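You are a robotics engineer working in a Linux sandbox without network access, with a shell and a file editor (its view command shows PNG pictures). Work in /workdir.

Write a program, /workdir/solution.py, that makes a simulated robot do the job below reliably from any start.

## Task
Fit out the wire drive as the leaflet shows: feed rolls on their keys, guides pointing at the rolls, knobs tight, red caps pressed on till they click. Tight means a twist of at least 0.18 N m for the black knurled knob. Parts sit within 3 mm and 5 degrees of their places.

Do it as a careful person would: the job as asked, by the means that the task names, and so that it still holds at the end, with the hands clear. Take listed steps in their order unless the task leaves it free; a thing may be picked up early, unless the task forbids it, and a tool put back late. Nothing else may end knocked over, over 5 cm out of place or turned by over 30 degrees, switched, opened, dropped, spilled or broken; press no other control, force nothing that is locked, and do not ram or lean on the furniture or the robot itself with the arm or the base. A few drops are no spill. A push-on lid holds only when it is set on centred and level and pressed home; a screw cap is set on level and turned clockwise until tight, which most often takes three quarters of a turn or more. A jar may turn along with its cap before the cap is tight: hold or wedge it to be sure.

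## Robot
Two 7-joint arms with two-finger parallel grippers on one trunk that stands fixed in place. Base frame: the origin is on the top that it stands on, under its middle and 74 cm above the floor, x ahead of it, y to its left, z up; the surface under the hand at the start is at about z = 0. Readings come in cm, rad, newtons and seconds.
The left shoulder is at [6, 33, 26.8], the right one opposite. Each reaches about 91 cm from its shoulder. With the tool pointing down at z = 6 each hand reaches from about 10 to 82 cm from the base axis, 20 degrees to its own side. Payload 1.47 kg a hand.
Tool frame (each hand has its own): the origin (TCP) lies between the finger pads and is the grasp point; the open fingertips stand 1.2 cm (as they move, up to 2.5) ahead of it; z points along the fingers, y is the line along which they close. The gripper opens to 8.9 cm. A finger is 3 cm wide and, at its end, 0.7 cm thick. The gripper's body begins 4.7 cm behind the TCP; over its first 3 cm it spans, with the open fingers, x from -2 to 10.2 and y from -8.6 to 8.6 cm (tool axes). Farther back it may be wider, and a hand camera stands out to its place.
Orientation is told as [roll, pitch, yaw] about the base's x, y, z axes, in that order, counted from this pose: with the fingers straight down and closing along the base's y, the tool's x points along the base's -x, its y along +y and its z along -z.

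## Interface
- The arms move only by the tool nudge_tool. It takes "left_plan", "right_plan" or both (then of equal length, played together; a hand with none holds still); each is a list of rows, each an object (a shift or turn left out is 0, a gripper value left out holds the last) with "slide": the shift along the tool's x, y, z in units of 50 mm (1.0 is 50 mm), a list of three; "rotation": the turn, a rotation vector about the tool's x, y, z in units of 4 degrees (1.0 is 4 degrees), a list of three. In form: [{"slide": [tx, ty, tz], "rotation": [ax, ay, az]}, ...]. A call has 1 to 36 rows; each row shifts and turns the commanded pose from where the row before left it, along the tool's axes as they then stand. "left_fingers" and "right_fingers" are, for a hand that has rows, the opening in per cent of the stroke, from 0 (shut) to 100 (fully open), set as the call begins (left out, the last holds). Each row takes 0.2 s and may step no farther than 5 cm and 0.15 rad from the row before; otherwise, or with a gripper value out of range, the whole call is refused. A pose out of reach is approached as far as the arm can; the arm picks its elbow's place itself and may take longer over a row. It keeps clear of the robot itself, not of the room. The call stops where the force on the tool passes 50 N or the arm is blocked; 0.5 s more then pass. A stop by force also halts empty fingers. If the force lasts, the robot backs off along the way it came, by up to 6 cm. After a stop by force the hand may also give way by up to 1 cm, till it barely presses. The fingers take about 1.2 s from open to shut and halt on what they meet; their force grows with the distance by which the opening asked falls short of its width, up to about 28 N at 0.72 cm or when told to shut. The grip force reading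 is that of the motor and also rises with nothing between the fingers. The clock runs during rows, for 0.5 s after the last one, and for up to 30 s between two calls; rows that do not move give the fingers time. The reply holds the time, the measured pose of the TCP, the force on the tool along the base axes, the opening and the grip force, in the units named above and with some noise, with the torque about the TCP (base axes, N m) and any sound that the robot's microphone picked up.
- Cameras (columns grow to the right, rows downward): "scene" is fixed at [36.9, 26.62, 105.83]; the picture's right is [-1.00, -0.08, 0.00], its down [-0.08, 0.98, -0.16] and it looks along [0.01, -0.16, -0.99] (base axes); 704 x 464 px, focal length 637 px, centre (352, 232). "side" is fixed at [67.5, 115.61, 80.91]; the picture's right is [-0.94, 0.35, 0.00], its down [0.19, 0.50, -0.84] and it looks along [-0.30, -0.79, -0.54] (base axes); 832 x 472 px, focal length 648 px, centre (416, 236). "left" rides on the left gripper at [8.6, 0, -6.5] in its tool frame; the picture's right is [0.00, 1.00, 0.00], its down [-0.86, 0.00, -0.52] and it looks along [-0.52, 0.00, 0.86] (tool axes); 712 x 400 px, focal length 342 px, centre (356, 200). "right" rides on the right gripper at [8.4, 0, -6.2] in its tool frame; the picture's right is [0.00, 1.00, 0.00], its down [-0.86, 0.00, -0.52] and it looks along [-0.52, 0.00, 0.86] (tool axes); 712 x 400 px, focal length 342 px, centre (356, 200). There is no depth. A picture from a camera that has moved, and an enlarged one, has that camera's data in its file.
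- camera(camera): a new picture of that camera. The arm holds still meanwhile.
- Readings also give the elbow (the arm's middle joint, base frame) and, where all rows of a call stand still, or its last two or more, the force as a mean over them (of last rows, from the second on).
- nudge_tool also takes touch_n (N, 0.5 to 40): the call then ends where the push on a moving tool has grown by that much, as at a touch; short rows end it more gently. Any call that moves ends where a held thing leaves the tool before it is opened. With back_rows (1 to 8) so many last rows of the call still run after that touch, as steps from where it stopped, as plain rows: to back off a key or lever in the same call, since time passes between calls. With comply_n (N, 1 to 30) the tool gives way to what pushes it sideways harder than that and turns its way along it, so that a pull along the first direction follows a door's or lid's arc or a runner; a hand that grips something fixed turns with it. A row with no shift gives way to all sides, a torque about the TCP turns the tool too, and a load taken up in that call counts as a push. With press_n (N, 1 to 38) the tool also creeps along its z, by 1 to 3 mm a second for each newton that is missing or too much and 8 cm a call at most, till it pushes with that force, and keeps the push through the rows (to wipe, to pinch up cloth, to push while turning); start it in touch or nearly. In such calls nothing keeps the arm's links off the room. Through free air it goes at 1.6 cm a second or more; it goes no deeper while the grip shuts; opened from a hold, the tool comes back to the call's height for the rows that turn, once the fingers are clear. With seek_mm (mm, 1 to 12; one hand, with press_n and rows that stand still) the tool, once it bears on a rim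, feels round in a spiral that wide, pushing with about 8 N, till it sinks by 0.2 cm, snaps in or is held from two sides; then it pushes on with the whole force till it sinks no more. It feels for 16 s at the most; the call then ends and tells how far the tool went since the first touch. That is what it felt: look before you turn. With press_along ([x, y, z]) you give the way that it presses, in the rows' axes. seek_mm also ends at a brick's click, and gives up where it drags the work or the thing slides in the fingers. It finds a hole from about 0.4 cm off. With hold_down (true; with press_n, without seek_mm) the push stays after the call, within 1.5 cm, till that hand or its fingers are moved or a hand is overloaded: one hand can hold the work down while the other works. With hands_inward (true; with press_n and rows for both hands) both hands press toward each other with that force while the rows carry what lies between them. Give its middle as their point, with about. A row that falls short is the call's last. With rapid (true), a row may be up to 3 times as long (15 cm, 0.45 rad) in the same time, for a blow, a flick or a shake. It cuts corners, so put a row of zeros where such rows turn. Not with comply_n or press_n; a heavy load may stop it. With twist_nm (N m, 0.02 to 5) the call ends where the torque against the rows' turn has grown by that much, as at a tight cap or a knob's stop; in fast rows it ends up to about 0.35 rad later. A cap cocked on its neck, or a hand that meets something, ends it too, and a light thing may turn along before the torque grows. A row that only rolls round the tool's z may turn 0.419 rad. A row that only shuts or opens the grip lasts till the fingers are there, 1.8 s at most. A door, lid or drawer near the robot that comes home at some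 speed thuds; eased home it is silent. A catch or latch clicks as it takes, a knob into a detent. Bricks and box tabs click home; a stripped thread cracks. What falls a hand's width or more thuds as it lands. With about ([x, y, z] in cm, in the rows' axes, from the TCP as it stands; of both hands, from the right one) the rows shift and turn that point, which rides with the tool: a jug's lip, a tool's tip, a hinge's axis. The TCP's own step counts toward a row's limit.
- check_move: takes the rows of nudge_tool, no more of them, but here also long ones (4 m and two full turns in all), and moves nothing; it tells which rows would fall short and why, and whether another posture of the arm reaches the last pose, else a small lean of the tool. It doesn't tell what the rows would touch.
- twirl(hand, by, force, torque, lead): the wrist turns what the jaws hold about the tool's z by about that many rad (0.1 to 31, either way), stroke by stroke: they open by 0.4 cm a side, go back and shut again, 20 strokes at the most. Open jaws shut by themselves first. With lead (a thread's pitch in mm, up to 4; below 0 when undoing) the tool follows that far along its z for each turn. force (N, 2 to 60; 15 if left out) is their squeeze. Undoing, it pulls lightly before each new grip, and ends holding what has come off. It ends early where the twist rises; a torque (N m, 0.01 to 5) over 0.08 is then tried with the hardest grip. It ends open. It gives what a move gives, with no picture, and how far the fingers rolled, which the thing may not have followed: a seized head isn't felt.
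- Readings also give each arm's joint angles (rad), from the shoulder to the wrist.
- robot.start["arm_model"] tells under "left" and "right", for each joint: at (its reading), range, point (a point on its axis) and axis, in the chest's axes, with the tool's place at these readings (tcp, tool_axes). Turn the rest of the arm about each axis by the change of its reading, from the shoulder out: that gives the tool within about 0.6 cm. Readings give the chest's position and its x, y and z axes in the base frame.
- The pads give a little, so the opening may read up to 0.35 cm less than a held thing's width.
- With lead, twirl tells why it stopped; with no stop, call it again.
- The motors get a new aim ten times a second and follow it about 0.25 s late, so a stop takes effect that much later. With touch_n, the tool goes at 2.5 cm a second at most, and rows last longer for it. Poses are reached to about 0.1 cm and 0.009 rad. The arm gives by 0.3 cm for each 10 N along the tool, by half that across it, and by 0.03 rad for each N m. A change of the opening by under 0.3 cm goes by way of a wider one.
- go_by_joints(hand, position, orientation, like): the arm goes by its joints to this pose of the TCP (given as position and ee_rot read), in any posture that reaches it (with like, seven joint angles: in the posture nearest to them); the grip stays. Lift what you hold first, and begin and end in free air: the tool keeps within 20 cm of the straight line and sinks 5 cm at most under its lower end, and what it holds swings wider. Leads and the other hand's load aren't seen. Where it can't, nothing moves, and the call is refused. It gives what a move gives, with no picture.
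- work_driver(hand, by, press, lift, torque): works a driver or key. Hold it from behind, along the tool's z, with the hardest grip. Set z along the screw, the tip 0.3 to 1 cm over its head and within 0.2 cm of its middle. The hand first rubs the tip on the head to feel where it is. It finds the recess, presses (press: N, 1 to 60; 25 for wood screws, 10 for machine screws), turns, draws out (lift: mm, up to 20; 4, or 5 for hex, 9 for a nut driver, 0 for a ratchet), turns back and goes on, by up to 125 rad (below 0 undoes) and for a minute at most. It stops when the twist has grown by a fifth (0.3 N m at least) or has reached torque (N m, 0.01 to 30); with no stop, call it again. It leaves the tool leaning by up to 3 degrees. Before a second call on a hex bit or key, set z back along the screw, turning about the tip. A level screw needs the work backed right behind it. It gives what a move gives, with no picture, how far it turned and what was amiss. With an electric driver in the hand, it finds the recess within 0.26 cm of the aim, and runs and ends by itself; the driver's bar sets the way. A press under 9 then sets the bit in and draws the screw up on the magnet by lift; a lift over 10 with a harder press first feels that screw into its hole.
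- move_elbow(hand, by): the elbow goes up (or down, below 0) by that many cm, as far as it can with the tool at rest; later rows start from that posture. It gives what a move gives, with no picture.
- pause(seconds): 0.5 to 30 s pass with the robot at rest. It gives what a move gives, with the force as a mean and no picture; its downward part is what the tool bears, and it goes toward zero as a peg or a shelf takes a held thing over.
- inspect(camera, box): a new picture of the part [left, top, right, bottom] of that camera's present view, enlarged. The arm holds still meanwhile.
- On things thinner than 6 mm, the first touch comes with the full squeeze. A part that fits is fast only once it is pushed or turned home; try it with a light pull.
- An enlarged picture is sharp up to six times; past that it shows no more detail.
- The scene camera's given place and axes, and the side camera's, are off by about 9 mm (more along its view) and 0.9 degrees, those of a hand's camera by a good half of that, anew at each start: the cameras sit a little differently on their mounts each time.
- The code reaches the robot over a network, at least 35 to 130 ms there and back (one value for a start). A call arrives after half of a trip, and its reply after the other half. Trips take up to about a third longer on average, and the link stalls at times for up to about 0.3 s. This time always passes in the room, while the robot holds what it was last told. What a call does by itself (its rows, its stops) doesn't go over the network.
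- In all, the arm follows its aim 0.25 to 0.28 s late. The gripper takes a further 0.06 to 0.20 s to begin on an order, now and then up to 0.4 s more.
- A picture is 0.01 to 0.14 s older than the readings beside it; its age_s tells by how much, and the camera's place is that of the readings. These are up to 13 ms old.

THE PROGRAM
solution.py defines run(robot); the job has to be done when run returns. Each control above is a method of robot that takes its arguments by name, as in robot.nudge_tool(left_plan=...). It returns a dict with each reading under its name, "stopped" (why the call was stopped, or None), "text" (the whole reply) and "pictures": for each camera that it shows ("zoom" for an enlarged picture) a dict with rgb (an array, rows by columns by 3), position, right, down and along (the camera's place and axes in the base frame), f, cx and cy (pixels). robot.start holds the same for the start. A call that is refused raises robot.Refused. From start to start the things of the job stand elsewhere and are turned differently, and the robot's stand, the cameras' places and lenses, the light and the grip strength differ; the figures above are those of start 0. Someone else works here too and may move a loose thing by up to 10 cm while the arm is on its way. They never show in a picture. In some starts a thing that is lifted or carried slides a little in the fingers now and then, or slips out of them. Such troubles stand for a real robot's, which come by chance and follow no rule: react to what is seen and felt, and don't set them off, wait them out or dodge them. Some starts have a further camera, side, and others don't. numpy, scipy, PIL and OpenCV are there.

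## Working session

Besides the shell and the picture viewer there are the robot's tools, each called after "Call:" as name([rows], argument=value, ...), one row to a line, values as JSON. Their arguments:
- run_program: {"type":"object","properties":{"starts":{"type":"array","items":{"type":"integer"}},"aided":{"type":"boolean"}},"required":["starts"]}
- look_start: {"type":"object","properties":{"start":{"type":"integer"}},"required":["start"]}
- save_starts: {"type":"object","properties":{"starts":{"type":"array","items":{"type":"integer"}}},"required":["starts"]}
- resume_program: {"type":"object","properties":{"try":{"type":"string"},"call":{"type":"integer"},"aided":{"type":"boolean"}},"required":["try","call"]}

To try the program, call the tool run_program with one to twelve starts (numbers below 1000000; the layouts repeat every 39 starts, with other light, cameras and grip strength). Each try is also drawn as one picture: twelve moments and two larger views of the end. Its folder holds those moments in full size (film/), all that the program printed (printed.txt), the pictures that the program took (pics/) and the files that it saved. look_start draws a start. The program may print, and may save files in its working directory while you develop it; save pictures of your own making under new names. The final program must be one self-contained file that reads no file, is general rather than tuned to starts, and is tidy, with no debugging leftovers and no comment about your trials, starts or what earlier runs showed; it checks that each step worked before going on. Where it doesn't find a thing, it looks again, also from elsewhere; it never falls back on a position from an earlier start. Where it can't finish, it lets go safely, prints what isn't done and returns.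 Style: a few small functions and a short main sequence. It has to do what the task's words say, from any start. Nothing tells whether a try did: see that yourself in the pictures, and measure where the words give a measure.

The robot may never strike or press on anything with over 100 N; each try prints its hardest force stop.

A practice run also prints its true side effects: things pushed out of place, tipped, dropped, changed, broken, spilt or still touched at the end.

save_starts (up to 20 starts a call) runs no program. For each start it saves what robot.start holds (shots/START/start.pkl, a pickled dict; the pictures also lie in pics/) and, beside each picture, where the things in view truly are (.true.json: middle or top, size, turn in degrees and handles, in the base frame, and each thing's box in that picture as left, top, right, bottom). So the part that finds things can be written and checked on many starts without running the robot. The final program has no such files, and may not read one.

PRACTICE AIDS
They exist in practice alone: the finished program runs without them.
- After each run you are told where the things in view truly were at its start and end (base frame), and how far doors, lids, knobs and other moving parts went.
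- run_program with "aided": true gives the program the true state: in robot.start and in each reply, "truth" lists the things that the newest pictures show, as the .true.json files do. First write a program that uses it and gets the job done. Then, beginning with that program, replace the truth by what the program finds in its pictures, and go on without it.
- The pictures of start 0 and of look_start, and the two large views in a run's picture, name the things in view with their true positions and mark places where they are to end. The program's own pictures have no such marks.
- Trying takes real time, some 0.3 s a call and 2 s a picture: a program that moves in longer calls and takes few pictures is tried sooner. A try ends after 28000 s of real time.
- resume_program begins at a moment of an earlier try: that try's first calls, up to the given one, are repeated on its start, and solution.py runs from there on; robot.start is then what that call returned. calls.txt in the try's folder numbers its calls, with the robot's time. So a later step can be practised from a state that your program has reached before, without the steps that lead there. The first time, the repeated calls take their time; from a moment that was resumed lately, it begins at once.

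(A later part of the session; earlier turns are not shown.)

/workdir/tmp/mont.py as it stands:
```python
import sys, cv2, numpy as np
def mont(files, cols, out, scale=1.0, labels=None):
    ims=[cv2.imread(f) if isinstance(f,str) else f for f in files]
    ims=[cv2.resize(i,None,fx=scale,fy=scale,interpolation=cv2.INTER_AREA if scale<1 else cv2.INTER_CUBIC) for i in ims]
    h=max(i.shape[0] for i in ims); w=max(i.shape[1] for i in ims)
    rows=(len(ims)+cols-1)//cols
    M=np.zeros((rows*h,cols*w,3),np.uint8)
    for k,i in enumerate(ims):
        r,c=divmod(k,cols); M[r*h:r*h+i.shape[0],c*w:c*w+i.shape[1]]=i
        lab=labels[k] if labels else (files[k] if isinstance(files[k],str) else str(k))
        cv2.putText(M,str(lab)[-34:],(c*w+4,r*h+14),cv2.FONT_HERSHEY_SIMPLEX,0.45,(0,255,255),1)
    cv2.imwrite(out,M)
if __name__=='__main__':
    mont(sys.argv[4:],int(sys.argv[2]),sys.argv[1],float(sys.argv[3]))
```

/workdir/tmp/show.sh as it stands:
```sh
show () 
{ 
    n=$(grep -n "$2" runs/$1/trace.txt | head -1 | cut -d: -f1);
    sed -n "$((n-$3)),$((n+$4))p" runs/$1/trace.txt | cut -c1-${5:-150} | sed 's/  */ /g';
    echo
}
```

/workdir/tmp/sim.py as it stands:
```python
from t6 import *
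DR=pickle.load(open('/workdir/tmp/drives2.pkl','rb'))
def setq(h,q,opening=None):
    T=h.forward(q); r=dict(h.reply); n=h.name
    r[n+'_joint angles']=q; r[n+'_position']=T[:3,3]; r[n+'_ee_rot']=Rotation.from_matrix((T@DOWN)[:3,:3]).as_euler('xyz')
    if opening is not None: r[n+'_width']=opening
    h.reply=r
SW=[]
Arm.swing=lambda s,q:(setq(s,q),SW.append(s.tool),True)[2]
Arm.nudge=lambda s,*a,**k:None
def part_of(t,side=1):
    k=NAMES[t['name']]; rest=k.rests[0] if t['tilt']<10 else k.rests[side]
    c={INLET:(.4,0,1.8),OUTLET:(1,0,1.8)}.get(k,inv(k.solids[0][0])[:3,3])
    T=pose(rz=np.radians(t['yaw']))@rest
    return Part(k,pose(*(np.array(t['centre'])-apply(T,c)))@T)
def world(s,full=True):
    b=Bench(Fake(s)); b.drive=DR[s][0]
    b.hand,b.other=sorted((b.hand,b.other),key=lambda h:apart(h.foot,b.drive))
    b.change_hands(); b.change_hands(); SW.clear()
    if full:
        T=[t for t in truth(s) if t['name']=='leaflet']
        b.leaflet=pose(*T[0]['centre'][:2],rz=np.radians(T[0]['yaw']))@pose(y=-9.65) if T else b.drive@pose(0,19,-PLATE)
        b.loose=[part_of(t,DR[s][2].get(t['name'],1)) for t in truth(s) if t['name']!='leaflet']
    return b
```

Call:
run_program(starts=[2,5,8,10,18,30,31,13], aided=true)

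```text
start 2: the program ran to its end; ended at 1408 s after 522 calls; force stops 0; side effects: none; picture: runs/021_start2/film.png
truly, at the start (base frame, cm): silver feed roll middle [18.8, -38.7, 0.6], turned -60.0 degrees; black pressure roll middle [24.6, -11.7, 0.6], turned -27.0 degrees; silver feed roll middle [18.0, -20.6, 0.6], turned -161.0 degrees; black pressure roll middle [10.4, -11.8, 0.6], turned -111.0 degrees; yellow bridge middle [16.6, -2.2, 0.5], turned 114.0 degrees; green inlet guide middle [44.3, -33.1, 0.7], turned 122.0 degrees; white double guide middle [60.7, -20.5, 1.8], turned -11.0 degrees; brass outlet guide middle [62.3, -28.1, 1.8], turned -109.0 degrees; black knurled knob middle [38.0, -43.8, 1.3], turned -45.0 degrees; red axle cap middle [34.0, -40.4, 0.8], turned -64.0 degrees; black knurled knob middle [49.8, -49.7, 1.3], turned 69.0 degrees; red axle cap middle [43.7, -37.0, 0.8], turned -132.0 degrees; leaflet middle [46.2, 3.3, 13.3], turned -54.0 degrees
truly, at the end (base frame, cm): silver feed roll middle [29.2, -22.6, 8.7], turned -136.0 degrees; black pressure roll middle [31.8, -20.0, 8.7], turned 91.0 degrees; silver feed roll middle [33.9, -27.4, 8.7], turned -71.0 degrees; black pressure roll middle [36.6, -24.7, 8.7], turned -140.0 degrees; yellow bridge middle [34.2, -22.3, 9.8], turned -45.0 degrees; green inlet guide middle [27.6, -18.4, 8.6], turned -45.0 degrees; white double guide middle [32.9, -23.7, 8.6], turned 135.0 degrees; brass outlet guide middle [37.7, -28.5, 8.6], turned 135.0 degrees; black knurled knob middle [29.1, -22.6, 10.6], turned -67.0 degrees; red axle cap middle [31.8, -19.9, 11.1], turned -110.0 degrees; black knurled knob middle [33.9, -27.4, 10.6], turned 50.0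 degrees; red axle cap middle [36.6, -24.8, 11.1], turned -72.0 degrees
The drive is fitted out.
cpu 541 pictures 129 calls 520

start 5: the program ran to its end; ended at 1089 s after 417 calls; force stops 0; side effects: none; picture: runs/021_start5/film.png
truly, at the start (base frame, cm): silver feed roll middle [5.9, -14.8, 0.6], turned 86.0 degrees; black pressure roll middle [17.1, -14.2, 0.6], turned 66.0 degrees; silver feed roll middle [-10.9, -5.9, 0.6], turned 64.0 degrees; black pressure roll middle [8.1, 6.8, 0.6], turned 130.0 degrees; yellow bridge middle [19.1, 15.4, 0.5], turned -99.0 degrees; green inlet guide middle [40.2, -14.5, 1.8], turned -91.0 degrees; white double guide middle [44.9, -18.7, 2.0], turned 45.0 degrees; brass outlet guide middle [48.4, -20.9, 2.0], turned 45.0 degrees; black knurled knob middle [23.7, -24.9, 1.3], turned -117.0 degrees; red axle cap middle [29.4, -26.4, 0.8], turned -8.0 degrees; black knurled knob middle [42.3, -33.5, 1.3], turned 43.0 degrees; red axle cap middle [37.2, -20.3, 0.8], turned 48.0 degrees; leaflet middle [54.3, 1.6, 13.3], turned -55.0 degrees
truly, at the end (base frame, cm): silver feed roll middle [22.1, -8.5, 8.7], turned -136.0 degrees; black pressure roll middle [29.6, -10.6, 8.7], turned 65.0 degrees; silver feed roll middle [26.9, -13.3, 8.7], turned -75.0 degrees; black pressure roll middle [24.8, -5.8, 8.7], turned 115.0 degrees; yellow bridge middle [27.1, -8.2, 9.8], turned 135.0 degrees; green inlet guide middle [20.6, -4.4, 8.6], turned -45.0 degrees; white double guide middle [25.8, -9.6, 8.6], turned 135.0 degrees; brass outlet guide middle [30.6, -14.4, 8.6], turned 135.0 degrees; black knurled knob middle [22.1, -8.5, 10.6], turned -121.0 degrees; red axle cap middle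 [29.6, -10.6, 11.1], turned 37.0 degrees; black knurled knob middle [26.9, -13.3, 10.6], turned 128.0 degrees; red axle cap middle [24.7, -5.8, 11.1], turned 127.0 degrees
Trying again: the knob lies where the hands cannot get at it.
The drive is fitted out.
cpu 213 pictures 94 calls 416

start 8: the program ran to its end; ended at 1198 s after 480 calls; force stops 0; side effects: none; picture: runs/021_start8/film.png
truly, at the start (base frame, cm): silver feed roll middle [22.2, -3.5, 0.6], turned -156.0 degrees; black pressure roll middle [23.4, -11.7, 0.6], turned 12.0 degrees; silver feed roll middle [14.4, 0.0, 0.6], turned 72.0 degrees; black pressure roll middle [36.3, -3.0, 0.6], turned 143.0 degrees; yellow bridge middle [43.1, -2.3, 0.5], turned 87.0 degrees; green inlet guide middle [38.9, -36.0, 2.0], turned 0.0 degrees; white double guide middle [38.5, -40.0, 2.0], turned 0.0 degrees; brass outlet guide middle [39.5, -44.0, 2.0], turned 0.0 degrees; black knurled knob middle [23.3, -23.0, 1.3], turned -65.0 degrees; red axle cap middle [26.3, -37.9, 0.8], turned -115.0 degrees; red axle cap middle [31.9, -41.9, 0.8], turned 141.0 degrees; leaflet middle [60.1, -21.8, 13.3], turned -93.0 degrees
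truly, at the end (base frame, cm): silver feed roll middle [29.6, -16.6, 8.7], turned -177.0 degrees; black pressure roll middle [33.4, -16.6, 8.7], turned -3.0 degrees; silver feed roll middle [29.6, -23.4, 8.7], turned -118.0 degrees; black pressure roll middle [33.4, -23.4, 8.7], turned 172.0 degrees; yellow bridge middle [33.4, -20.0, 9.8], turned 90.0 degrees; green inlet guide middle [31.5, -12.6, 8.6], turned -90.0 degrees; white double guide middle [31.5, -20.0, 8.6], turned 90.0 degrees; brass outlet guide middle [31.5, -26.8, 8.6], turned 91.0 degrees; black knurled knob middle [29.6, -16.6, 10.6], turned -115.0 degrees; red axle cap middle [33.4, -23.4, 11.1], turned -101.0 degrees; black knurled knob middle [29.6, -23.4, 10.6], turned -33.0 degrees; red axle cap middle [33.4, -16.6, 11.1], turned -159.0 degrees
Trying again: the right arm did not arrive (stopped (right hand): the held thing left the tool; the commanded pose is now the measured one).
Trying again: the left hand did not arrive (out of reach).
Trying again: the fingers did not get the knob.
The drive is fitted out.
cpu 252 pictures 101 calls 463

start 10: the program ran to its end; ended at 1111 s after 429 calls; force stops 0; side effects: none; picture: runs/021_start10/film.png
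truly, at the start (base frame, cm): silver feed roll middle [18.7, -19.5, 0.6], turned 122.0 degrees; black pressure roll middle [33.9, -11.6, 0.6], turned -73.0 degrees; silver feed roll middle [9.1, -17.5, 0.6], turned -107.0 degrees; black pressure roll middle [10.0, -8.7, 0.6], turned 32.0 degrees; yellow bridge middle [25.3, 0.4, 0.5], turned 119.0 degrees; green inlet guide middle [49.4, -29.8, 2.0], turned 45.0 degrees; white double guide middle [66.4, -29.5, 1.8], turned 16.0 degrees; brass outlet guide middle [54.4, -25.5, 1.8], turned 51.0 degrees; black knurled knob middle [34.5, -50.4, 1.3], turned -173.0 degrees; red axle cap middle [32.0, -42.7, 0.8], turned 67.0 degrees; black knurled knob middle [37.2, -56.4, 1.3], turned -22.0 degrees; red axle cap middle [43.4, -42.7, 0.8], turned 171.0 degrees; leaflet middle [48.5, 5.2, 13.3], turned -38.0 degrees
truly, at the end (base frame, cm): silver feed roll middle [33.9, -27.5, 8.7], turned -73.0 degrees; black pressure roll middle [31.8, -19.9, 8.7], turned -89.0 degrees; silver feed roll middle [29.1, -22.7, 8.7], turned -141.0 degrees; black pressure roll middle [36.6, -24.8, 8.7], turned -12.0 degrees; yellow bridge middle [34.2, -22.4, 9.8], turned 135.0 degrees; green inlet guide middle [27.7, -18.4, 8.6], turned -45.0 degrees; white double guide middle [32.9, -23.7, 8.6], turned -44.0 degrees; brass outlet guide middle [37.7, -28.5, 8.6], turned 135.0 degrees; black knurled knob middle [33.9, -27.4, 10.6], turned -160.0 degrees; red axle cap middle [31.8, -19.9, 11.1], turned 8.0 degrees; black knurled knob middle [29.1, -22.6, 10.6], turned -14.0 degrees; red axle cap middle [36.6, -24.8, 11.1], turned -160.0 degrees
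Trying again: there is no clear way for the left arm.
Trying again: the feed roll is not where it was seen.
The drive is fitted out.
cpu 214 pictures 111 calls 428

start 18: the program ran to its end; ended at 1161 s after 459 calls; force stops 0; side effects: none; picture: runs/021_start18/film.png
truly, at the start (base frame, cm): silver feed roll middle [18.8, 40.1, 0.6], turned -161.0 degrees; black pressure roll middle [42.5, 21.2, 0.6], turned -77.0 degrees; silver feed roll middle [42.1, 44.2, 0.6], turned -123.0 degrees; black pressure roll middle [54.8, 35.5, 0.6], turned 38.0 degrees; yellow bridge middle [15.9, 30.5, 0.5], turned -119.0 degrees; green inlet guide middle [27.8, 10.2, 1.8], turned 48.0 degrees; white double guide middle [31.5, -4.4, 1.8], turned 100.0 degrees; brass outlet guide middle [21.6, 1.1, 2.0], turned -45.0 degrees; black knurled knob middle [17.7, 23.8, 1.3], turned -179.0 degrees; red axle cap middle [32.3, 6.3, 0.8], turned -145.0 degrees; black knurled knob middle [8.4, 13.5, 1.3], turned 16.0 degrees; red axle cap middle [23.1, 13.8, 0.8], turned 9.0 degrees; leaflet middle [57.6, 10.4, 13.3], turned -129.0 degrees
truly, at the end (base frame, cm): silver feed roll middle [29.1, 22.6, 8.7], turned -163.0 degrees; black pressure roll middle [31.8, 19.9, 8.7], turned 178.0 degrees; silver feed roll middle [33.9, 27.4, 8.7], turned 134.0 degrees; black pressure roll middle [36.6, 24.8, 8.7], turned 37.0 degrees; yellow bridge middle [34.2, 22.4, 9.8], turned -135.0 degrees; green inlet guide middle [38.1, 28.9, 8.6], turned -135.0 degrees; white double guide middle [32.8, 23.7, 8.6], turned -135.0 degrees; brass outlet guide middle [28.1, 18.9, 8.6], turned 45.0 degrees; black knurled knob middle [29.1, 22.6, 10.6], turned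 36.0 degrees; red axle cap middle [36.6, 24.8, 11.1], turned -40.0 degrees; black knurled knob middle [33.9, 27.4, 10.6], turned -3.0 degrees; red axle cap middle [31.8, 20.0, 11.1], turned 99.0 degrees
The drive is fitted out.
cpu 199 pictures 99 calls 458

start 30: the program ran to its end; ended at 1075 s after 401 calls; force stops 0; side effects: none; picture: runs/021_start30/film.png
truly, at the start (base frame, cm): silver feed roll middle [38.8, 42.2, 0.6], turned -91.0 degrees; black pressure roll middle [50.0, 19.7, 0.6], turned 1.0 degrees; silver feed roll middle [51.2, 45.2, 0.6], turned -66.0 degrees; black pressure roll middle [48.9, 30.8, 0.6], turned -115.0 degrees; yellow bridge middle [22.1, 32.7, 0.5], turned 5.0 degrees; green inlet guide middle [46.8, 9.3, 1.8], turned 131.0 degrees; white double guide middle [25.7, 4.2, 1.8], turned -51.0 degrees; brass outlet guide middle [18.0, -7.6, 0.7], turned 86.0 degrees; black knurled knob middle [21.6, 17.1, 1.3], turned 122.0 degrees; red axle cap middle [34.8, 0.3, 0.8], turned -8.0 degrees; black knurled knob middle [16.4, 9.5, 1.3], turned -157.0 degrees; red axle cap middle [14.4, -2.2, 0.8], turned -99.0 degrees; leaflet middle [59.2, -3.6, 13.3], turned -140.0 degrees
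truly, at the end (base frame, cm): silver feed roll middle [33.9, 20.4, 8.7], turned 134.0 degrees; black pressure roll middle [31.8, 12.8, 8.7], turned -29.0 degrees; silver feed roll middle [29.1, 15.6, 8.7], turned -162.0 degrees; black pressure roll middle [36.6, 17.7, 8.7], turned -159.0 degrees; yellow bridge middle [34.2, 15.3, 9.8], turned -135.0 degrees; green inlet guide middle [38.1, 21.9, 8.6], turned -135.0 degrees; white double guide middle [32.9, 16.6, 8.6], turned 45.0 degrees; brass outlet guide middle [28.1, 11.8, 8.6], turned 45.0 degrees; black knurled knob middle [29.1, 15.6, 10.6], turned 26.0 degrees; red axle cap middle [36.6, 17.7, 11.1], turned -52.0 degrees; black knurled knob middle [33.9, 20.4, 10.6], turned -148.0 degrees; red axle cap middle [31.8, 12.9, 11.1], turned -114.0 degrees
The drive is fitted out.
cpu 234 pictures 90 calls 401

start 31: the program ran to its end; ended at 1052 s after 435 calls; force stops 0; side effects: none; picture: runs/021_start31/film.png
truly, at the start (base frame, cm): silver feed roll middle [12.5, -9.9, 0.6], turned -127.0 degrees; black pressure roll middle [25.9, 1.1, 0.6], turned 101.0 degrees; silver feed roll middle [-5.9, 6.0, 0.6], turned 99.0 degrees; black pressure roll middle [16.2, 6.8, 0.6], turned 36.0 degrees; yellow bridge middle [8.4, 11.8, 0.5], turned 0.0 degrees; green inlet guide middle [42.4, -15.6, 2.0], turned 45.0 degrees; white double guide middle [44.9, -18.7, 2.0], turned 45.0 degrees; brass outlet guide middle [49.6, -18.9, 1.8], turned -161.0 degrees; black knurled knob middle [23.2, -38.0, 1.3], turned 63.0 degrees; red axle cap middle [30.0, -29.7, 0.8], turned 120.0 degrees; black knurled knob middle [29.4, -22.6, 1.3], turned 88.0 degrees; red axle cap middle [37.2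, -28.7, 0.8], turned -11.0 degrees; leaflet middle [47.1, 10.9, 13.3], turned -60.0 degrees
truly, at the end (base frame, cm): silver feed roll middle [22.0, -8.5, 8.7], turned -134.0 degrees; black pressure roll middle [29.6, -10.6, 8.7], turned 71.0 degrees; silver feed roll middle [26.8, -13.3, 8.7], turned -74.0 degrees; black pressure roll middle [24.7, -5.8, 8.7], turned -9.0 degrees; yellow bridge middle [27.1, -8.2, 9.8], turned -45.0 degrees; green inlet guide middle [20.6, -4.3, 8.6], turned -45.0 degrees; white double guide middle [25.8, -9.5, 8.6], turned 135.0 degrees; brass outlet guide middle [30.6, -14.4, 8.6], turned 136.0 degrees; black knurled knob middle [22.1, -8.5, 10.6], turned -120.0 degrees; red axle cap middle [29.6, -10.6, 11.2], turned 150.0 degrees; black knurled knob middle [26.9, -13.3, 10.6], turned 116.0 degrees; red axle cap middle [24.7, -5.8, 11.1], turned 94.0 degrees
The drive is fitted out.
cpu 180 pictures 101 calls 434

start 13: the program ran to its end; ended at 1890 s after 796 calls; force stops 0; side effects: none; picture: runs/021_start13/film.png
truly, at the start (base frame, cm): silver feed roll middle [9.9, -21.5, 0.6], turned -163.0 degrees; black pressure roll middle [38.9, -20.6, 0.6], turned -80.0 degrees; silver feed roll middle [6.8, -8.0, 0.6], turned 7.0 degrees; black pressure roll middle [36.1, -2.9, 0.6], turned -91.0 degrees; yellow bridge middle [27.2, 2.3, 0.5], turned -36.0 degrees; green inlet guide middle [37.3, -32.5, 1.8], turned 141.0 degrees; white double guide middle [34.7, -57.8, 1.8], turned -7.0 degrees; brass outlet guide middle [46.6, -51.1, 1.8], turned 148.0 degrees; black knurled knob middle [29.8, -42.6, 1.3], turned -44.0 degrees; red axle cap middle [22.2, -40.7, 0.8], turned 142.0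 degrees; black knurled knob middle [12.1, -41.2, 1.3], turned -100.0 degrees; red axle cap middle [25.9, -59.9, 0.8], turned -132.0 degrees; leaflet middle [56.5, -25.4, 13.3], turned -100.0 degrees
truly, at the end (base frame, cm): silver feed roll middle [24.6, -21.6, 8.7], turned 179.0 degrees; black pressure roll middle [28.4, -28.4, 8.7], turned 175.0 degrees; silver feed roll middle [24.6, -28.4, 8.7], turned -117.0 degrees; black pressure roll middle [28.4, -21.6, 8.7], turned -61.0 degrees; yellow bridge middle [28.4, -25.0, 9.8], turned 90.0 degrees; green inlet guide middle [26.5, -17.6, 8.6], turned -90.0 degrees; white double guide middle [26.5, -25.0, 8.6], turned 90.0 degrees; brass outlet guide middle [26.5, -31.8, 8.6], turned 90.0 degrees; black knurled knob middle [24.6, -21.6, 10.6], turned -173.0 degrees; red axle cap middle [28.4, -28.4, 11.1], turned -173.0 degrees; black knurled knob middle [24.6, -28.4, 10.6], turned -72.0 degrees; red axle cap middle [28.4, -21.6, 11.1], turned -12.0 degrees
Trying again: the left hand did not arrive (out of reach).
Trying again: the pressure roll is not where it was seen.
Trying again: the knob did not go in.
Trying again: the fingers did not get the knob.
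The drive is fitted out.
cpu 584 pictures 199 calls 780
```

```bash
cd /workdir; for r in runs/021_*; do echo "== $r"; grep -n "FAILED\|Trying another" $r/trace.txt | cut -c1-170; done; . tmp/show.sh; show 021_start8 "FAILED the left hand did not" 12 6 200; show 021_start13 "FAILED the left hand did not" 12 4 200
```

```text
== runs/021_start10
137:    # FAILED there is no clear way for the left arm
195:    # FAILED the feed roll is not where it was seen
== runs/021_start13
155:    # Trying another way: there is no clear way for the right arm
294:    # FAILED the left hand did not arrive (out of reach)
513:    # FAILED the pressure roll is not where it was seen
678:    # FAILED the knob did not go in
711:    # FAILED the fingers did not get the knob
== runs/021_start18
== runs/021_start2
== runs/021_start30
== runs/021_start31
== runs/021_start5
390:    # FAILED the knob lies where the hands cannot get at it
== runs/021_start8
121:    # FAILED the right arm did not arrive (stopped (right hand): the held thing left the tool; the commanded pose is now the measured one)
413:    # FAILED the left hand did not arrive (out of reach)
440:    # FAILED the left hand did not arrive (out of reach)
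458:    # FAILED the fingers did not get the knob
 # halving [0.627 0.859 0.79 0.896 0.008 1.265 0.747] [ 1.043 1.309 0.838 0.64 -0.29 1.315 1.657] [ 14.601 -39.099 9.004 180. 29.794 15. ]
300 go_by 711.9 [24.88, -37.52, 20.8] [0.379, -0.452, 2.99] [0.0, -0.1, 0.8] 3.22 dq 0.04 
 # REFUSED go_by_joints it found no way there; nothing moved
 # halving [ 0.835 1.084 0.814 0.768 -0.141 1.29 1.202] [ 1.043 1.309 0.838 0.64 -0.29 1.315 1.657] [ 14.601 -39.099 9.004 180. 29.794 15. ]
301 go_by 713.2 [19.89, -38.78, 14.98] [0.199, -0.519, -3.095] [-0.7, -0.3, -1.4] 3.22 dq 0.03 
 # REFUSED go_by_joints it found no way there; nothing moved
 # halving [ 0.939 1.196 0.826 0.704 -0.216 1.303 1.429] [ 1.043 1.309 0.838 0.64 -0.29 1.315 1.657] [ 14.601 -39.099 9.004 180. 29.794 15. ]
302 go_by 714.3 [17.38, -39.06, 12.18] [0.103, -0.53, -2.986] [0.3, -0.4, 1.1] 3.22 dq 0.08 
 # REFUSED go_by_joints it found no way there; nothing moved
 # halving [ 0.991 1.253 0.832 0.672 -0.253 1.309 1.543] [ 1.043 1.309 0.838 0.64 -0.29 1.315 1.657] [ 14.601 -39.099 9.004 180. 29.794 15. ]
303 nudge {'touch_n': 15} 716.0 [15.78, -39.13, 10.3] [0.042, -0.523, -2.927] [-0.6, 0.3, 0.2] 3.22 {'left hand out of reach, approached as far as the arm can': "row 2 (row 2: the arm would meet the 
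304 nudge {'touch_n': 15} 716.8 [15.68, -39.09, 10.26] [0.04, -0.524, -2.929] [0.3, 0.7, -0.4] 3.22 {'left hand out of reach, approached as far as the arm can': "row 1 (row 1: the arm would meet the 
 # FAILED the left hand did not arrive (out of reach)
 # plan left 10.606 [ 12.345 -39.703 3.625 -180. -29.794 -165. ] [-32. 4. -7.8 0. 0. -21.666]
305 nudge {'left_fingers': 35.96} 739.5 [15.68, -39.09, 10.26] [0.04, -0.524, -2.929] [0.1, -0.4, 0.2] 3.22 
306 go_by 741.6 [28.04, -41.96, 22.01] [0.377, -0.496, -2.925] [-1.2, -0.5, 0.3] 3.22 dq 0.14 
 # REFUSED go_by_joints it found no way there; nothing moved
 # halving [1.066 1.182 0.342 0.424 0.229 1.258 1.424] [ 1.044 1.309 0.838 0.639 -0.29 1.315 -1.485] [ 14.601 -39.099 9.004 -180. -29.794 -165. ]
307 go_by 744.2 [21.82, -40.73, 14.1] [0.529, 0.136, 1.916] [0.1, 0.9, 0.3] 3.22 dq 0.10 

234 go_by 479.4 [28.91, -24.89, 17.66] [0.0, -0.002, -3.07] [0.5, -0.6, -1.8] 3.66 dq 0.00 
 # REFUSED go_by_joints it found no way there; nothing moved
 # halving [ 1.19 0.563 0.004 1.414 -0. 1.164 1.264] [ 1.277 0.648 -0. 1.304 -0. 1.19 1.609] [ 24.595 -28.395 16.816 180. 0. 19.021]
235 go_by 480.4 [26.81, -26.7, 17.34] [0.0, -0.004, -2.943] [0.0, -0.4, -0.6] 3.66 dq 0.01 
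 # REFUSED go_by_joints it found no way there; nothing moved
 # halving [ 1.233 0.605 0.002 1.359 -0. 1.177 1.436] [ 1.277 0.648 -0. 1.304 -0. 1.19 1.609] [ 24.595 -28.395 16.816 180. 0. 19.021]
236 go_by 481.5 [25.76, -27.57, 17.09] [0.0, -0.004, -2.878] [0.9, -0.4, -0.5] 3.66 dq 0.02 
 # REFUSED go_by_joints it found no way there; nothing moved
 # halving [ 1.255 0.627 0.001 1.331 -0. 1.184 1.523] [ 1.277 0.648 -0. 1.304 -0. 1.19 1.609] [ 24.595 -28.395 16.816 180. 0. 19.021]
237 nudge {'touch_n': 15} 482.7 [24.88, -28.11, 16.78] [0.0, 0.0, -2.825] [0.0, -0.5, -0.5] 3.66 {'left hand out of reach, approached as far as the arm can': 'row 1 (row 1: the arm would meet the oth
238 nudge 483.4 [24.82, -28.21, 16.75] [0.001, 0.0, -2.825] [0.6, -0.2, -0.5] 3.66 {'left hand out of reach, approached as far as the arm can': 'row 1 (row 1: the arm would meet the other arm; short
239 nudge 484.2 [24.82, -28.2, 16.74] [0.001, 0.0, -2.825] [-0.1, -0.3, 0.0] 3.66 {'left hand out of reach, approached as far as the arm can': 'row 1 (row 1: the arm would meet the other arm; short 
 # FAILED the left hand did not arrive (out of reach)
240 go_by 485.9 [38.86, -12.27, 13.12] [-0.002, 0.0, -2.585] [-1.3, -0.2, -0.5] 3.66 dq 0.01 
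241 go_by 488.0 [42.5, 6.95, 8.71] [0.0, 0.004, -2.358] [0.8, -0.2, -1.0] 3.66 dq 0.00 
242 nudge 489.7 [42.52, 6.91, 7.16] [0.0, 0.004, -2.358] [0.1, -0.1, -0.4] 3.66 
243 inspe pic 83
```

View /workdir/runs/021_start13/film.png

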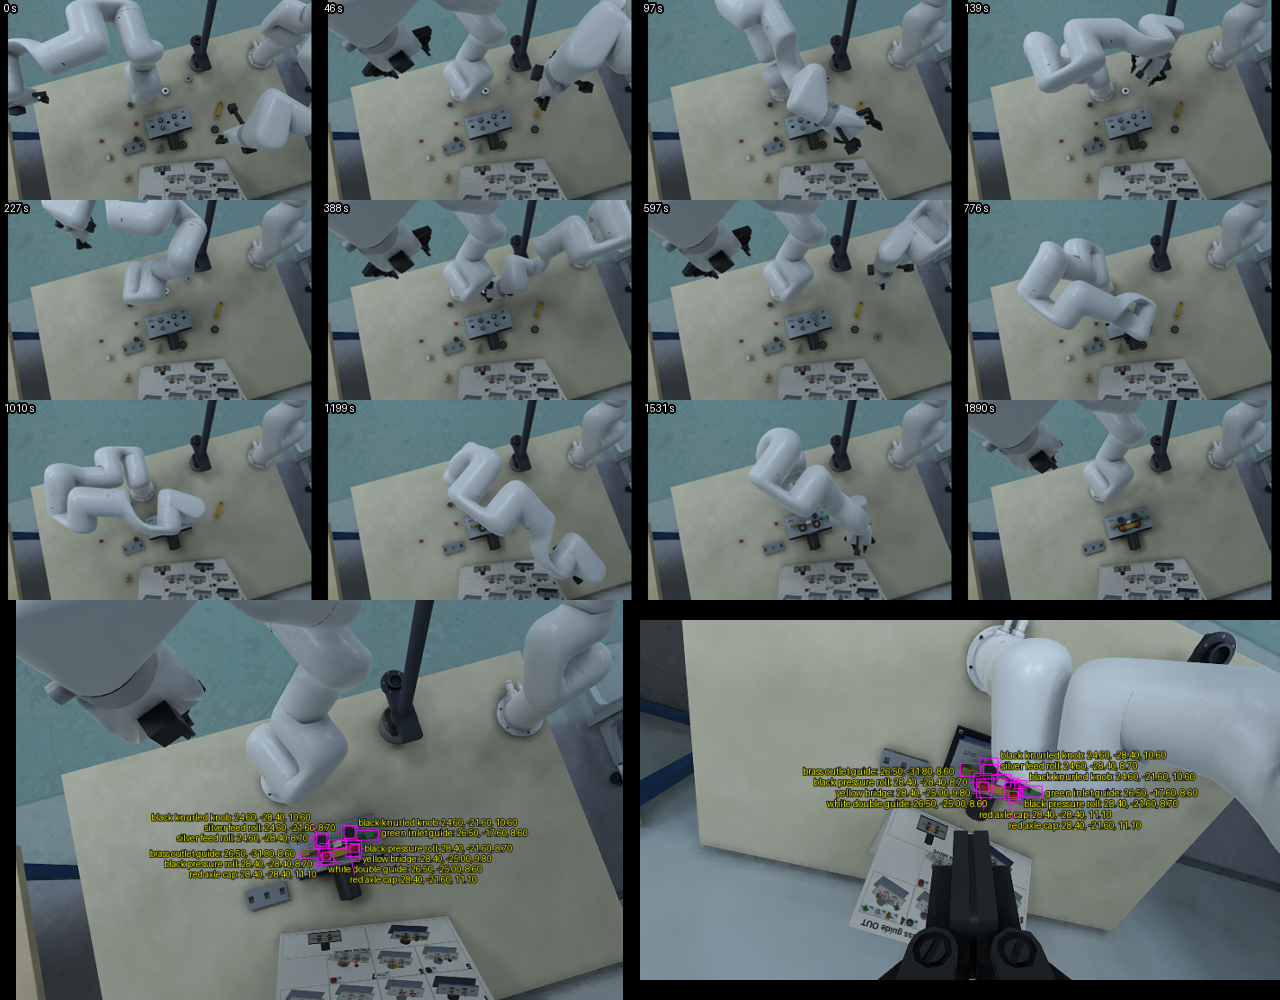

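```bash
cd /workdir; grep -h "would meet" runs/021_start13/trace.txt runs/021_start8/trace.txt | sed 's/.*{.left hand out/left hand out/' | cut -c1-200 | sort | uniq -c; head -30 runs/021_start13/calls.txt | cut -c1-260; grep -n "go_by_joints" runs/021_start13/calls.txt | sed -n 1,3p | cut -c1-600; cat tmp/lib.py | head -50; cat tmp/t11.py
```

```text
      1 324 nudge {'touch_n': 5} 792.9 [13.73, -41.38, 4.75] [0.0, 1.052, -0.524] [0.1, -1.1, 0.2] 3.25  {'right hand out of reach, approached as far as the arm can': "row 3 (row 3: the arm would meet the rob
      1 left hand out of reach, approached as far as the arm can': "row 1 (row 1: the arm would meet the robot's body; short by 0.5 cm and 0.105 rad)"}
      1 left hand out of reach, approached as far as the arm can': "row 1 (row 1: the arm would meet the robot's body; short by 0.6 cm and 0.105 rad)"}
      1 left hand out of reach, approached as far as the arm can': "row 1 (row 1: the arm would meet the robot's body; short by 1.7 cm and 0.052 rad)"}
      1 left hand out of reach, approached as far as the arm can': "row 2 (row 2: the arm would meet the robot's body; short by 0.3 cm and 0.0 rad)"}
      1 left hand out of reach, approached as far as the arm can': 'row 1 (row 1: the arm would meet the other arm; short by 0.4 cm and 0.017 rad)'}
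      2 left hand out of reach, approached as far as the arm can': 'row 1 (row 1: the arm would meet the other arm; short by 1.4 cm and 0.017 rad)'}
1 0.1 s camera
2 2.2 s inspect
3 5.2 s go_by_joints
4 6.7 s go_by_joints
5 8.1 s go_by_joints
6 8.8 s nudge_tool
7 8.9 s inspect
8 13.7 s go_by_joints
9 16.7 s go_by_joints
10 17.5 s nudge_tool
11 17.6 s inspect
12 21.5 s go_by_joints
13 23.8 s go_by_joints
14 25.4 s go_by_joints
15 27.6 s go_by_joints
16 29.2 s go_by_joints
17 31.6 s go_by_joints
18 33.1 s nudge_tool
19 33.1 s inspect
20 36.2 s go_by_joints
21 37.0 s nudge_tool
22 37.0 s inspect
23 40.9 s go_by_joints
24 41.6 s nudge_tool
25 41.7 s inspect
26 46.1 s go_by_joints
27 47.7 s go_by_joints
28 52.0 s go_by_joints
29 55.6 s go_by_joints
30 56.8 s go_by_joints
3:3 5.2 s go_by_joints
4:4 6.7 s go_by_joints
5:5 8.1 s go_by_joints
import sys,glob,os,time,json,pickle
sys.path.insert(0,'/workdir/tmp')
import u
from mont import mont
exec(compile(''.join(open(f).read() for f in sorted(glob.glob('/workdir/src/[a-y]_*.py'))),'solution','exec'))
def note(*a): pass
def true_near(*a): pass
np.set_printoptions(precision=3,suppress=True,linewidth=170)
def rgb_of(view): return np.clip(np.exp(view.shade)-8,0,255).astype(np.uint8)[:,:,::-1].copy()
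def draw(view,items,half=None,size=380,blockers=()):
    if half: view=view.patch(apply(items[0][1],items[0][0].spots.mean(0)),half,size/2/half)
    im=rgb_of(view)
    for shape,T in items:
        e,_=shape.seen(T,view.eye,blockers)
        for p in view.project(apply(T,shape.points[e])): cv2.circle(im,tuple(np.round(p*8).astype(int).tolist()),9,(255,0,255),-1,cv2.LINE_AA,3)
    return im
def six(T): return np.r_[T[:3,3],np.degrees(Rotation.from_matrix(T[:3,:3]).as_euler('xyz'))]
def runlog(run):
    L=pickle.load(open(f'/workdir/runs/{run}/log.pkl','rb'))
    fs=[f for f in sorted(glob.glob(f'/workdir/runs/{run}/pics/*.png'),key=lambda f:int(os.path.basename(f).split('_')[0])) if not os.path.basename(f).startswith('000_')]
    for l,f in zip(L,fs[len(fs)-len(L):] if len(fs)>len(L) else fs): l['file']=f
    return L
def viewof(l): return View(np.log(np.float32(cv2.imread(l['file'])[:,:,::-1])+8),l['T'],l['f'],l['centre'])
class Fake:
    def __init__(s,n): s.start=pickle.load(open(f'/workdir/shots/{n%39}/start.pkl','rb'))
from sim import *
from multiprocessing import Pool
def work(s):
    SW.clear(); b=world(s); near=b.hand; t0=time.time(); out=[]; rng=np.random.default_rng(s)
    for kind,seat in JOB:
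        goal=b.drive@seat@pose(rz=rng.uniform(0,6.3)*(kind is FEED_ROLL))
        parts=[p for p in b.loose if p.kind is kind]
        if not parts: out.append('?'); b.fitted.append(Part(kind,goal)); continue
        txt=''; z=0; p=None
        for n in range(6):
          try:
            p,tr=choose(b,parts,goal)
            if not tr:
                if not plan_drag(b,p): b.change_hands()
                h=b.hand; w=plan_drag(b,p)
                if not w: txt+='[STUCK]'; break
                tool,q,shift=w; setq(h,h.q,0); b.travel(q); p.pose=pose(*shift)@p.pose
                txt+="[drag]"; continue
            if tr.hand is not b.hand: b.change_hands()
            h=b.hand
            tilt=[np.degrees(np.arccos(np.clip(-(T@tr.grasp)[2,2],-1,1))) for T in (p.pose,tr.goal)]
            txt+='F'*(h is not near)+f'{tr.cost:.0f}'+('' if max(tilt)<1 else f"t{tilt[0]:.0f}" if abs(tilt[0]-tilt[1])<1 else f"t{tilt[0]:.0f}/{tilt[1]:.0f}")+'w'*int(tr.pick[5]<0)+'W'*int(tr.place[5]<0)
            setq(h,h.q,tr.width+PLAY); b.travel(tr.pick); b.loose.remove(p); h.hold=tr; SW.clear()
            try: b.travel(tr.place)
            except Failed: b.loose.append(p); raise
            finally: h.hold=None
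            z=max([T[2,3] for T in SW]+[z])
            if on_drive(tr.goal): break
            p=Part(kind,tr.goal); b.loose.append(p); parts=[p]; txt+='>'
          except Failed as f: txt+=f'[{str(f)[:21]}]'
        out.append(txt+(f'^{z:.0f}' if z>30 else ''))
        if p in b.loose: b.loose.remove(p)
        b.fitted.append(Part(kind,goal))
    print(s,f'{time.time()-t0:.0f}s',' '.join(out),flush=True)
if __name__=='__main__':
    with Pool(2) as p: p.map(work,list(map(int,sys.argv[1:])) or list(DR),1)
```

```bash
cd /workdir; . tmp/show.sh; show 021_start13 "FAILED the knob did not go" 32 12 170;  show 021_start13 "FAILED the fingers did not get" 12 2 170; show 021_start13 "FAILED the pressure roll is not" 8 2 190
```

```text
533 go_by 1080.9 [26.31, -34.79, 20.88] [-0.005, -0.564, 1.571] [0.1, -0.7, 0.2] 3.23 dq 0.01 
534 go_by 1082.4 [29.75, -42.62, 9.89] [0.003, -0.002, 1.569] [0.2, -0.2, -0.2] 3.23 dq 0.01 
535 nudge 1083.2 [29.76, -42.61, 9.89] [0.002, 0.0, 1.569] [0.1, -0.4, -0.2] 3.23 
536 camer pic 167
537 inspe pic 168
 # measured 0.682 [ 29.821 -42.632 0. 0. 0. 0. ] was [ 29.778 -42.578 0. 0. 0. 0. ] ['true', [29.8, -42.6, 1.3], -44.0, 0]
538 nudge {'touch_n': 5} 1087.5 [29.64, -42.59, 5.17] [0.002, 0.0, 1.569] [-0.2, 0.3, -0.3] 3.23 
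539 nudge {'touch_n': 4} 1089.3 [29.84, -42.62, 3.91] [0.0, 0.0, 1.569] [-0.4, 0.1, -0.1] 3.23 
540 nudge {'right_fingers': 0.0} 1090.5 [29.83, -42.62, 3.91] [0.0, 0.0, 1.569] [-0.4, 0.0, 0.5] 2.58 
541 nudge {'touch_n': 12} 1091.8 [29.83, -42.5, 5.24] [0.0, 0.0, 1.569] [0.4, 0.5, -1.1] 2.58 
542 nudge 1093.2 [29.68, -42.58, 9.93] [0.0, 0.0, 1.569] [0.1, 0.6, -0.1] 2.58 
543 go_by 1095.0 [41.8, -47.64, 20.07] [0.36, 0.614, 2.594] [-0.4, -0.8, -0.1] 2.58 dq 0.03 
544 go_by 1096.7 [52.13, -30.64, 25.91] [0.884, 0.519, -2.318] [-0.3, -0.1, 0.3] 2.58 dq 0.02 
 # REFUSED go_by_joints it found no way there; nothing moved
 # halving [-0.856 -0.638 0.823 2.699 -1.015 -0.09 0.568] [-0.742 -0.591 0.832 2.592 -1.852 -0.587 0.502] [ 41.838 -14.667 20.932 139.973 -5.763 104.768]
545 go_by 1098.0 [49.33, -20.51, 24.16] [0.881, 0.297, -1.78] [0.7, 0.7, 0.0] 2.58 dq 0.07 
546 go_by 1099.3 [41.88, -14.65, 20.98] [0.7, 0.098, -1.314] [0.4, 1.2, -0.4] 2.58 dq 0.02 
547 go_by 1101.0 [24.6, -21.6, 19.2] [0.0, -0.001, -0.526] [0.3, 0.3, 0.8] 2.58 dq 0.01 
548 nudge 1102.0 [24.58, -21.58, 17.64] [0.002, -0.001, -0.526] [0.5, 0.0, -0.7] 2.58 
549 inspe pic 169
 # held 0.654 78 [-0.01 0.01 0.097 0.086 0.371 -0.074] ['true', [24.7, -21.6, 14.7], -154.0, 1] [ 24.574 -21.571 15.03 ]
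 # held again 0.768 82 [ 0.919 -0.009 -0.436 -0.013 -22.389 0.156]
 # slid 1.027
550 nudge {'touch_n': 6} 1104.0 [25.92, -22.26, 16.61] [0.002, 0.387, -0.52] [0.3, -0.2, -0.9] 2.58 
551 nudge {'touch_n': 6} 1105.3 [25.79, -22.34, 15.57] [0.0, 0.387, -0.52] [-0.2, -0.3, -0.1] 2.58 
552 nudge {'touch_n': 5} 1108.4 [25.88, -22.3, 14.0] [0.0, 0.387, -0.522] [0.0, 0.3, -0.4] 2.58 stopped in row 13 (right hand): the force on the tool changed by as much a
 # lowered [-0.02 0.003 1.712 0.216 -0.046 -0.074]
553 nudge {'press_n': 10, 'seek_mm': 3, 'press_along': [-0.38, -0.0, 0.93]} 1125.5 [26.18, -22.31, 13.83] [-0.044, 0.38, -0.524] [5.9, -0.1, 7.4] 2.58 {'the right tool w
 # sought [-0.018 0.291 1.535 0.604 -2.386 0.747]
554 nudge {'touch_n': 12} 1128.1 [25.76, -22.42, 18.08] [-0.045, 0.393, -0.54] [0.1, -0.7, 0.1] 2.58 
555 nudge {'touch_n': 12} 1129.3 [26.34, -22.26, 18.22] [-0.051, 0.379, -0.527] [-0.9, 0.0, -0.6] 2.58 
556 nudge 1130.3 [26.86, -22.4, 19.55] [-0.051, 0.379, -0.529] [0.0, 0.7, 0.2] 2.58 
 # FAILED the knob did not go in
557 go_by 1132.4 [32.47, -2.97, 17.85] [0.286, 0.558, -1.148] [0.3, -0.1, -0.4] 2.58 dq 0.09 
 # REFUSED go_by_joints it found no way there; nothing moved
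 # halving [-0.486 0.033 0.892 2.349 -2.224 -0.672 0.924] [-0.278 0.017 0.854 2.462 -1.504 -0.149 1.187] [ 40.074 2.529 16.326 174.519 -39.522 55.772]
558 go_by 1133.6 [36.6, 1.78, 17.73] [0.242, 0.674, -1.616] [0.4, -0.3, 0.1] 2.58 dq 0.14 
559 go_by 1134.8 [40.03, 2.5, 16.27] [0.096, 0.688, -2.17] [-0.3, 0.2, -0.5] 2.58 dq 0.16 
 # REFUSED go_by_joints it found no way there; nothing moved
 # halving [-0.278 0.017 0.854 2.462 -1.504 -0.149 1.187] [-0.071 0.001 0.815 2.575 -0.783 0.375 1.45 ] [ 38.44 -5.001 8.889 179.95 -22.389 0.163]
560 go_by 1136.0 [41.13, -0.15, 13.1] [-0.024, 0.574, -2.704] [-0.6, -0.4, -0.7] 2.58 dq 0.20 
561 go_by 1137.2 [38.39, -5.01, 8.86] [0.002, 0.393, -3.138] [0.4, 0.4, -0.6] 2.58 dq 0.25 
562 nudge 1138.2 [39.04, -4.97, 7.54] [0.002, 0.395, -3.136] [0.7, -0.1, -0.8] 2.58 
563 inspe pic 170
 # held 0.671 82 [ 0.041 -0.005 0.006 0.093 -0.404 0.084] ['true', [40.2, -4.9, 4.9], 61.0, 32] [40.523 -4.957 5.844]

 # plan right 2.628 [ 40.487 -4.989 3.895 180. 0. -30. ] [ -3.4 -1.9 1.48 0. 0. -60. ]
569 nudge {'right_fingers': 35.96} 1165.9 [38.36, -5.01, 10.0] [0.002, 0.395, -3.136] [-0.7, -0.1, -0.6] 3.23 
570 go_by 1167.1 [40.48, -4.95, 9.96] [0.002, -0.003, 2.616] [0.2, -0.3, -0.2] 3.23 dq 0.01 
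571 nudge 1167.9 [40.47, -4.97, 9.95] [0.0, 0.0, 2.618] [-0.3, -0.5, -0.6] 3.23 
572 camer pic 171
573 inspe pic 172
 # measured 0.762 [39.393 -4.997 -0. 0. 0. 90. ] was [40.487 -4.989 -0. 0. 0. 90. ] ['true', [39.0, -4.8, 1.3], 79.0, 75]
574 nudge {'touch_n': 5} 1171.6 [39.38, -5.02, 5.12] [0.002, 0.0, 2.618] [-0.9, -0.1, 1.2] 3.23 
575 nudge {'touch_n': 4} 1173.3 [39.47, -5.06, 4.23] [0.0, 0.0, 2.618] [1.0, 0.0, -0.1] 3.23 stopped in row 6 (right hand): the force on the tool changed by as much as wa
576 nudge {'right_fingers': 43.03} 1174.4 [39.47, -5.07, 4.22] [0.0, 0.0, 2.618] [-0.7, 0.3, 0.2] 3.85 
577 nudge {'touch_n': 12} 1175.8 [39.5, -5.09, 5.61] [0.0, 0.0, 2.618] [0.4, 0.5, -0.4] 3.85 
578 nudge 1177.2 [39.43, -5.17, 10.14] [0.0, 0.0, 2.618] [0.2, 0.3, 0.7] 3.85 
 # FAILED the fingers did not get the knob
579 go_by 1179.2 [44.11, -4.1, 14.14] [0.016, -0.061, 3.009] [1.1, -0.6, 0.0] 3.85 dq 0.01 
580 go_by 1180.5 [47.47, -2.88, 19.07] [0.002, -0.103, -2.84] [-0.7, -0.5, -0.6] 3.85 dq 0.00 

427 go_by 824.0 [9.7, -42.32, 60.06] [0.056, 0.002, 0.346] [-0.5, -0.5, -0.4] 4.25 dq 0.01 
428 nudge {'left_fingers': 47.19} 824.8 [15.6, 35.96, 60.07] [0.026, 0.053, 0.756] [0.3, -1.0, -0.2] 4.21 
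429 go_by 826.8 [48.87, 16.3, 43.18] [0.033, -0.002, 1.162] [-0.7, 0.6, 0.3] 4.21 dq 0.09 
430 go_by 828.8 [38.85, -20.03, 8.75] [-0.002, -0.003, 1.571] [-0.5, 0.3, -0.6] 4.21 dq 0.04 
431 nudge 829.5 [38.85, -20.01, 8.77] [-0.002, -0.002, 1.569] [-0.3, -0.4, 0.2] 4.21 
432 camer pic 147
433 inspe pic 148
 # measured 0.000 [ 38.889 -20.615 0. 0. 0. 0. ] was [ 38.889 -20.615 0. 0. 0. 0. ] ['true', [38.9, -20.6, 0.6], -80.0, 0]
 # FAILED the pressure roll is not where it was seen
434 go_by 832.0 [38.86, -19.98, 19.0] [-0.002, -0.002, 1.569] [-0.4, 0.9, -0.2] 4.21 dq 0.01 
435 go_by 834.6 [48.51, -15.19, 18.98] [0.002, -0.101, -2.897] [0.1, -0.4, -0.9] 4.21 dq 0.00 
```

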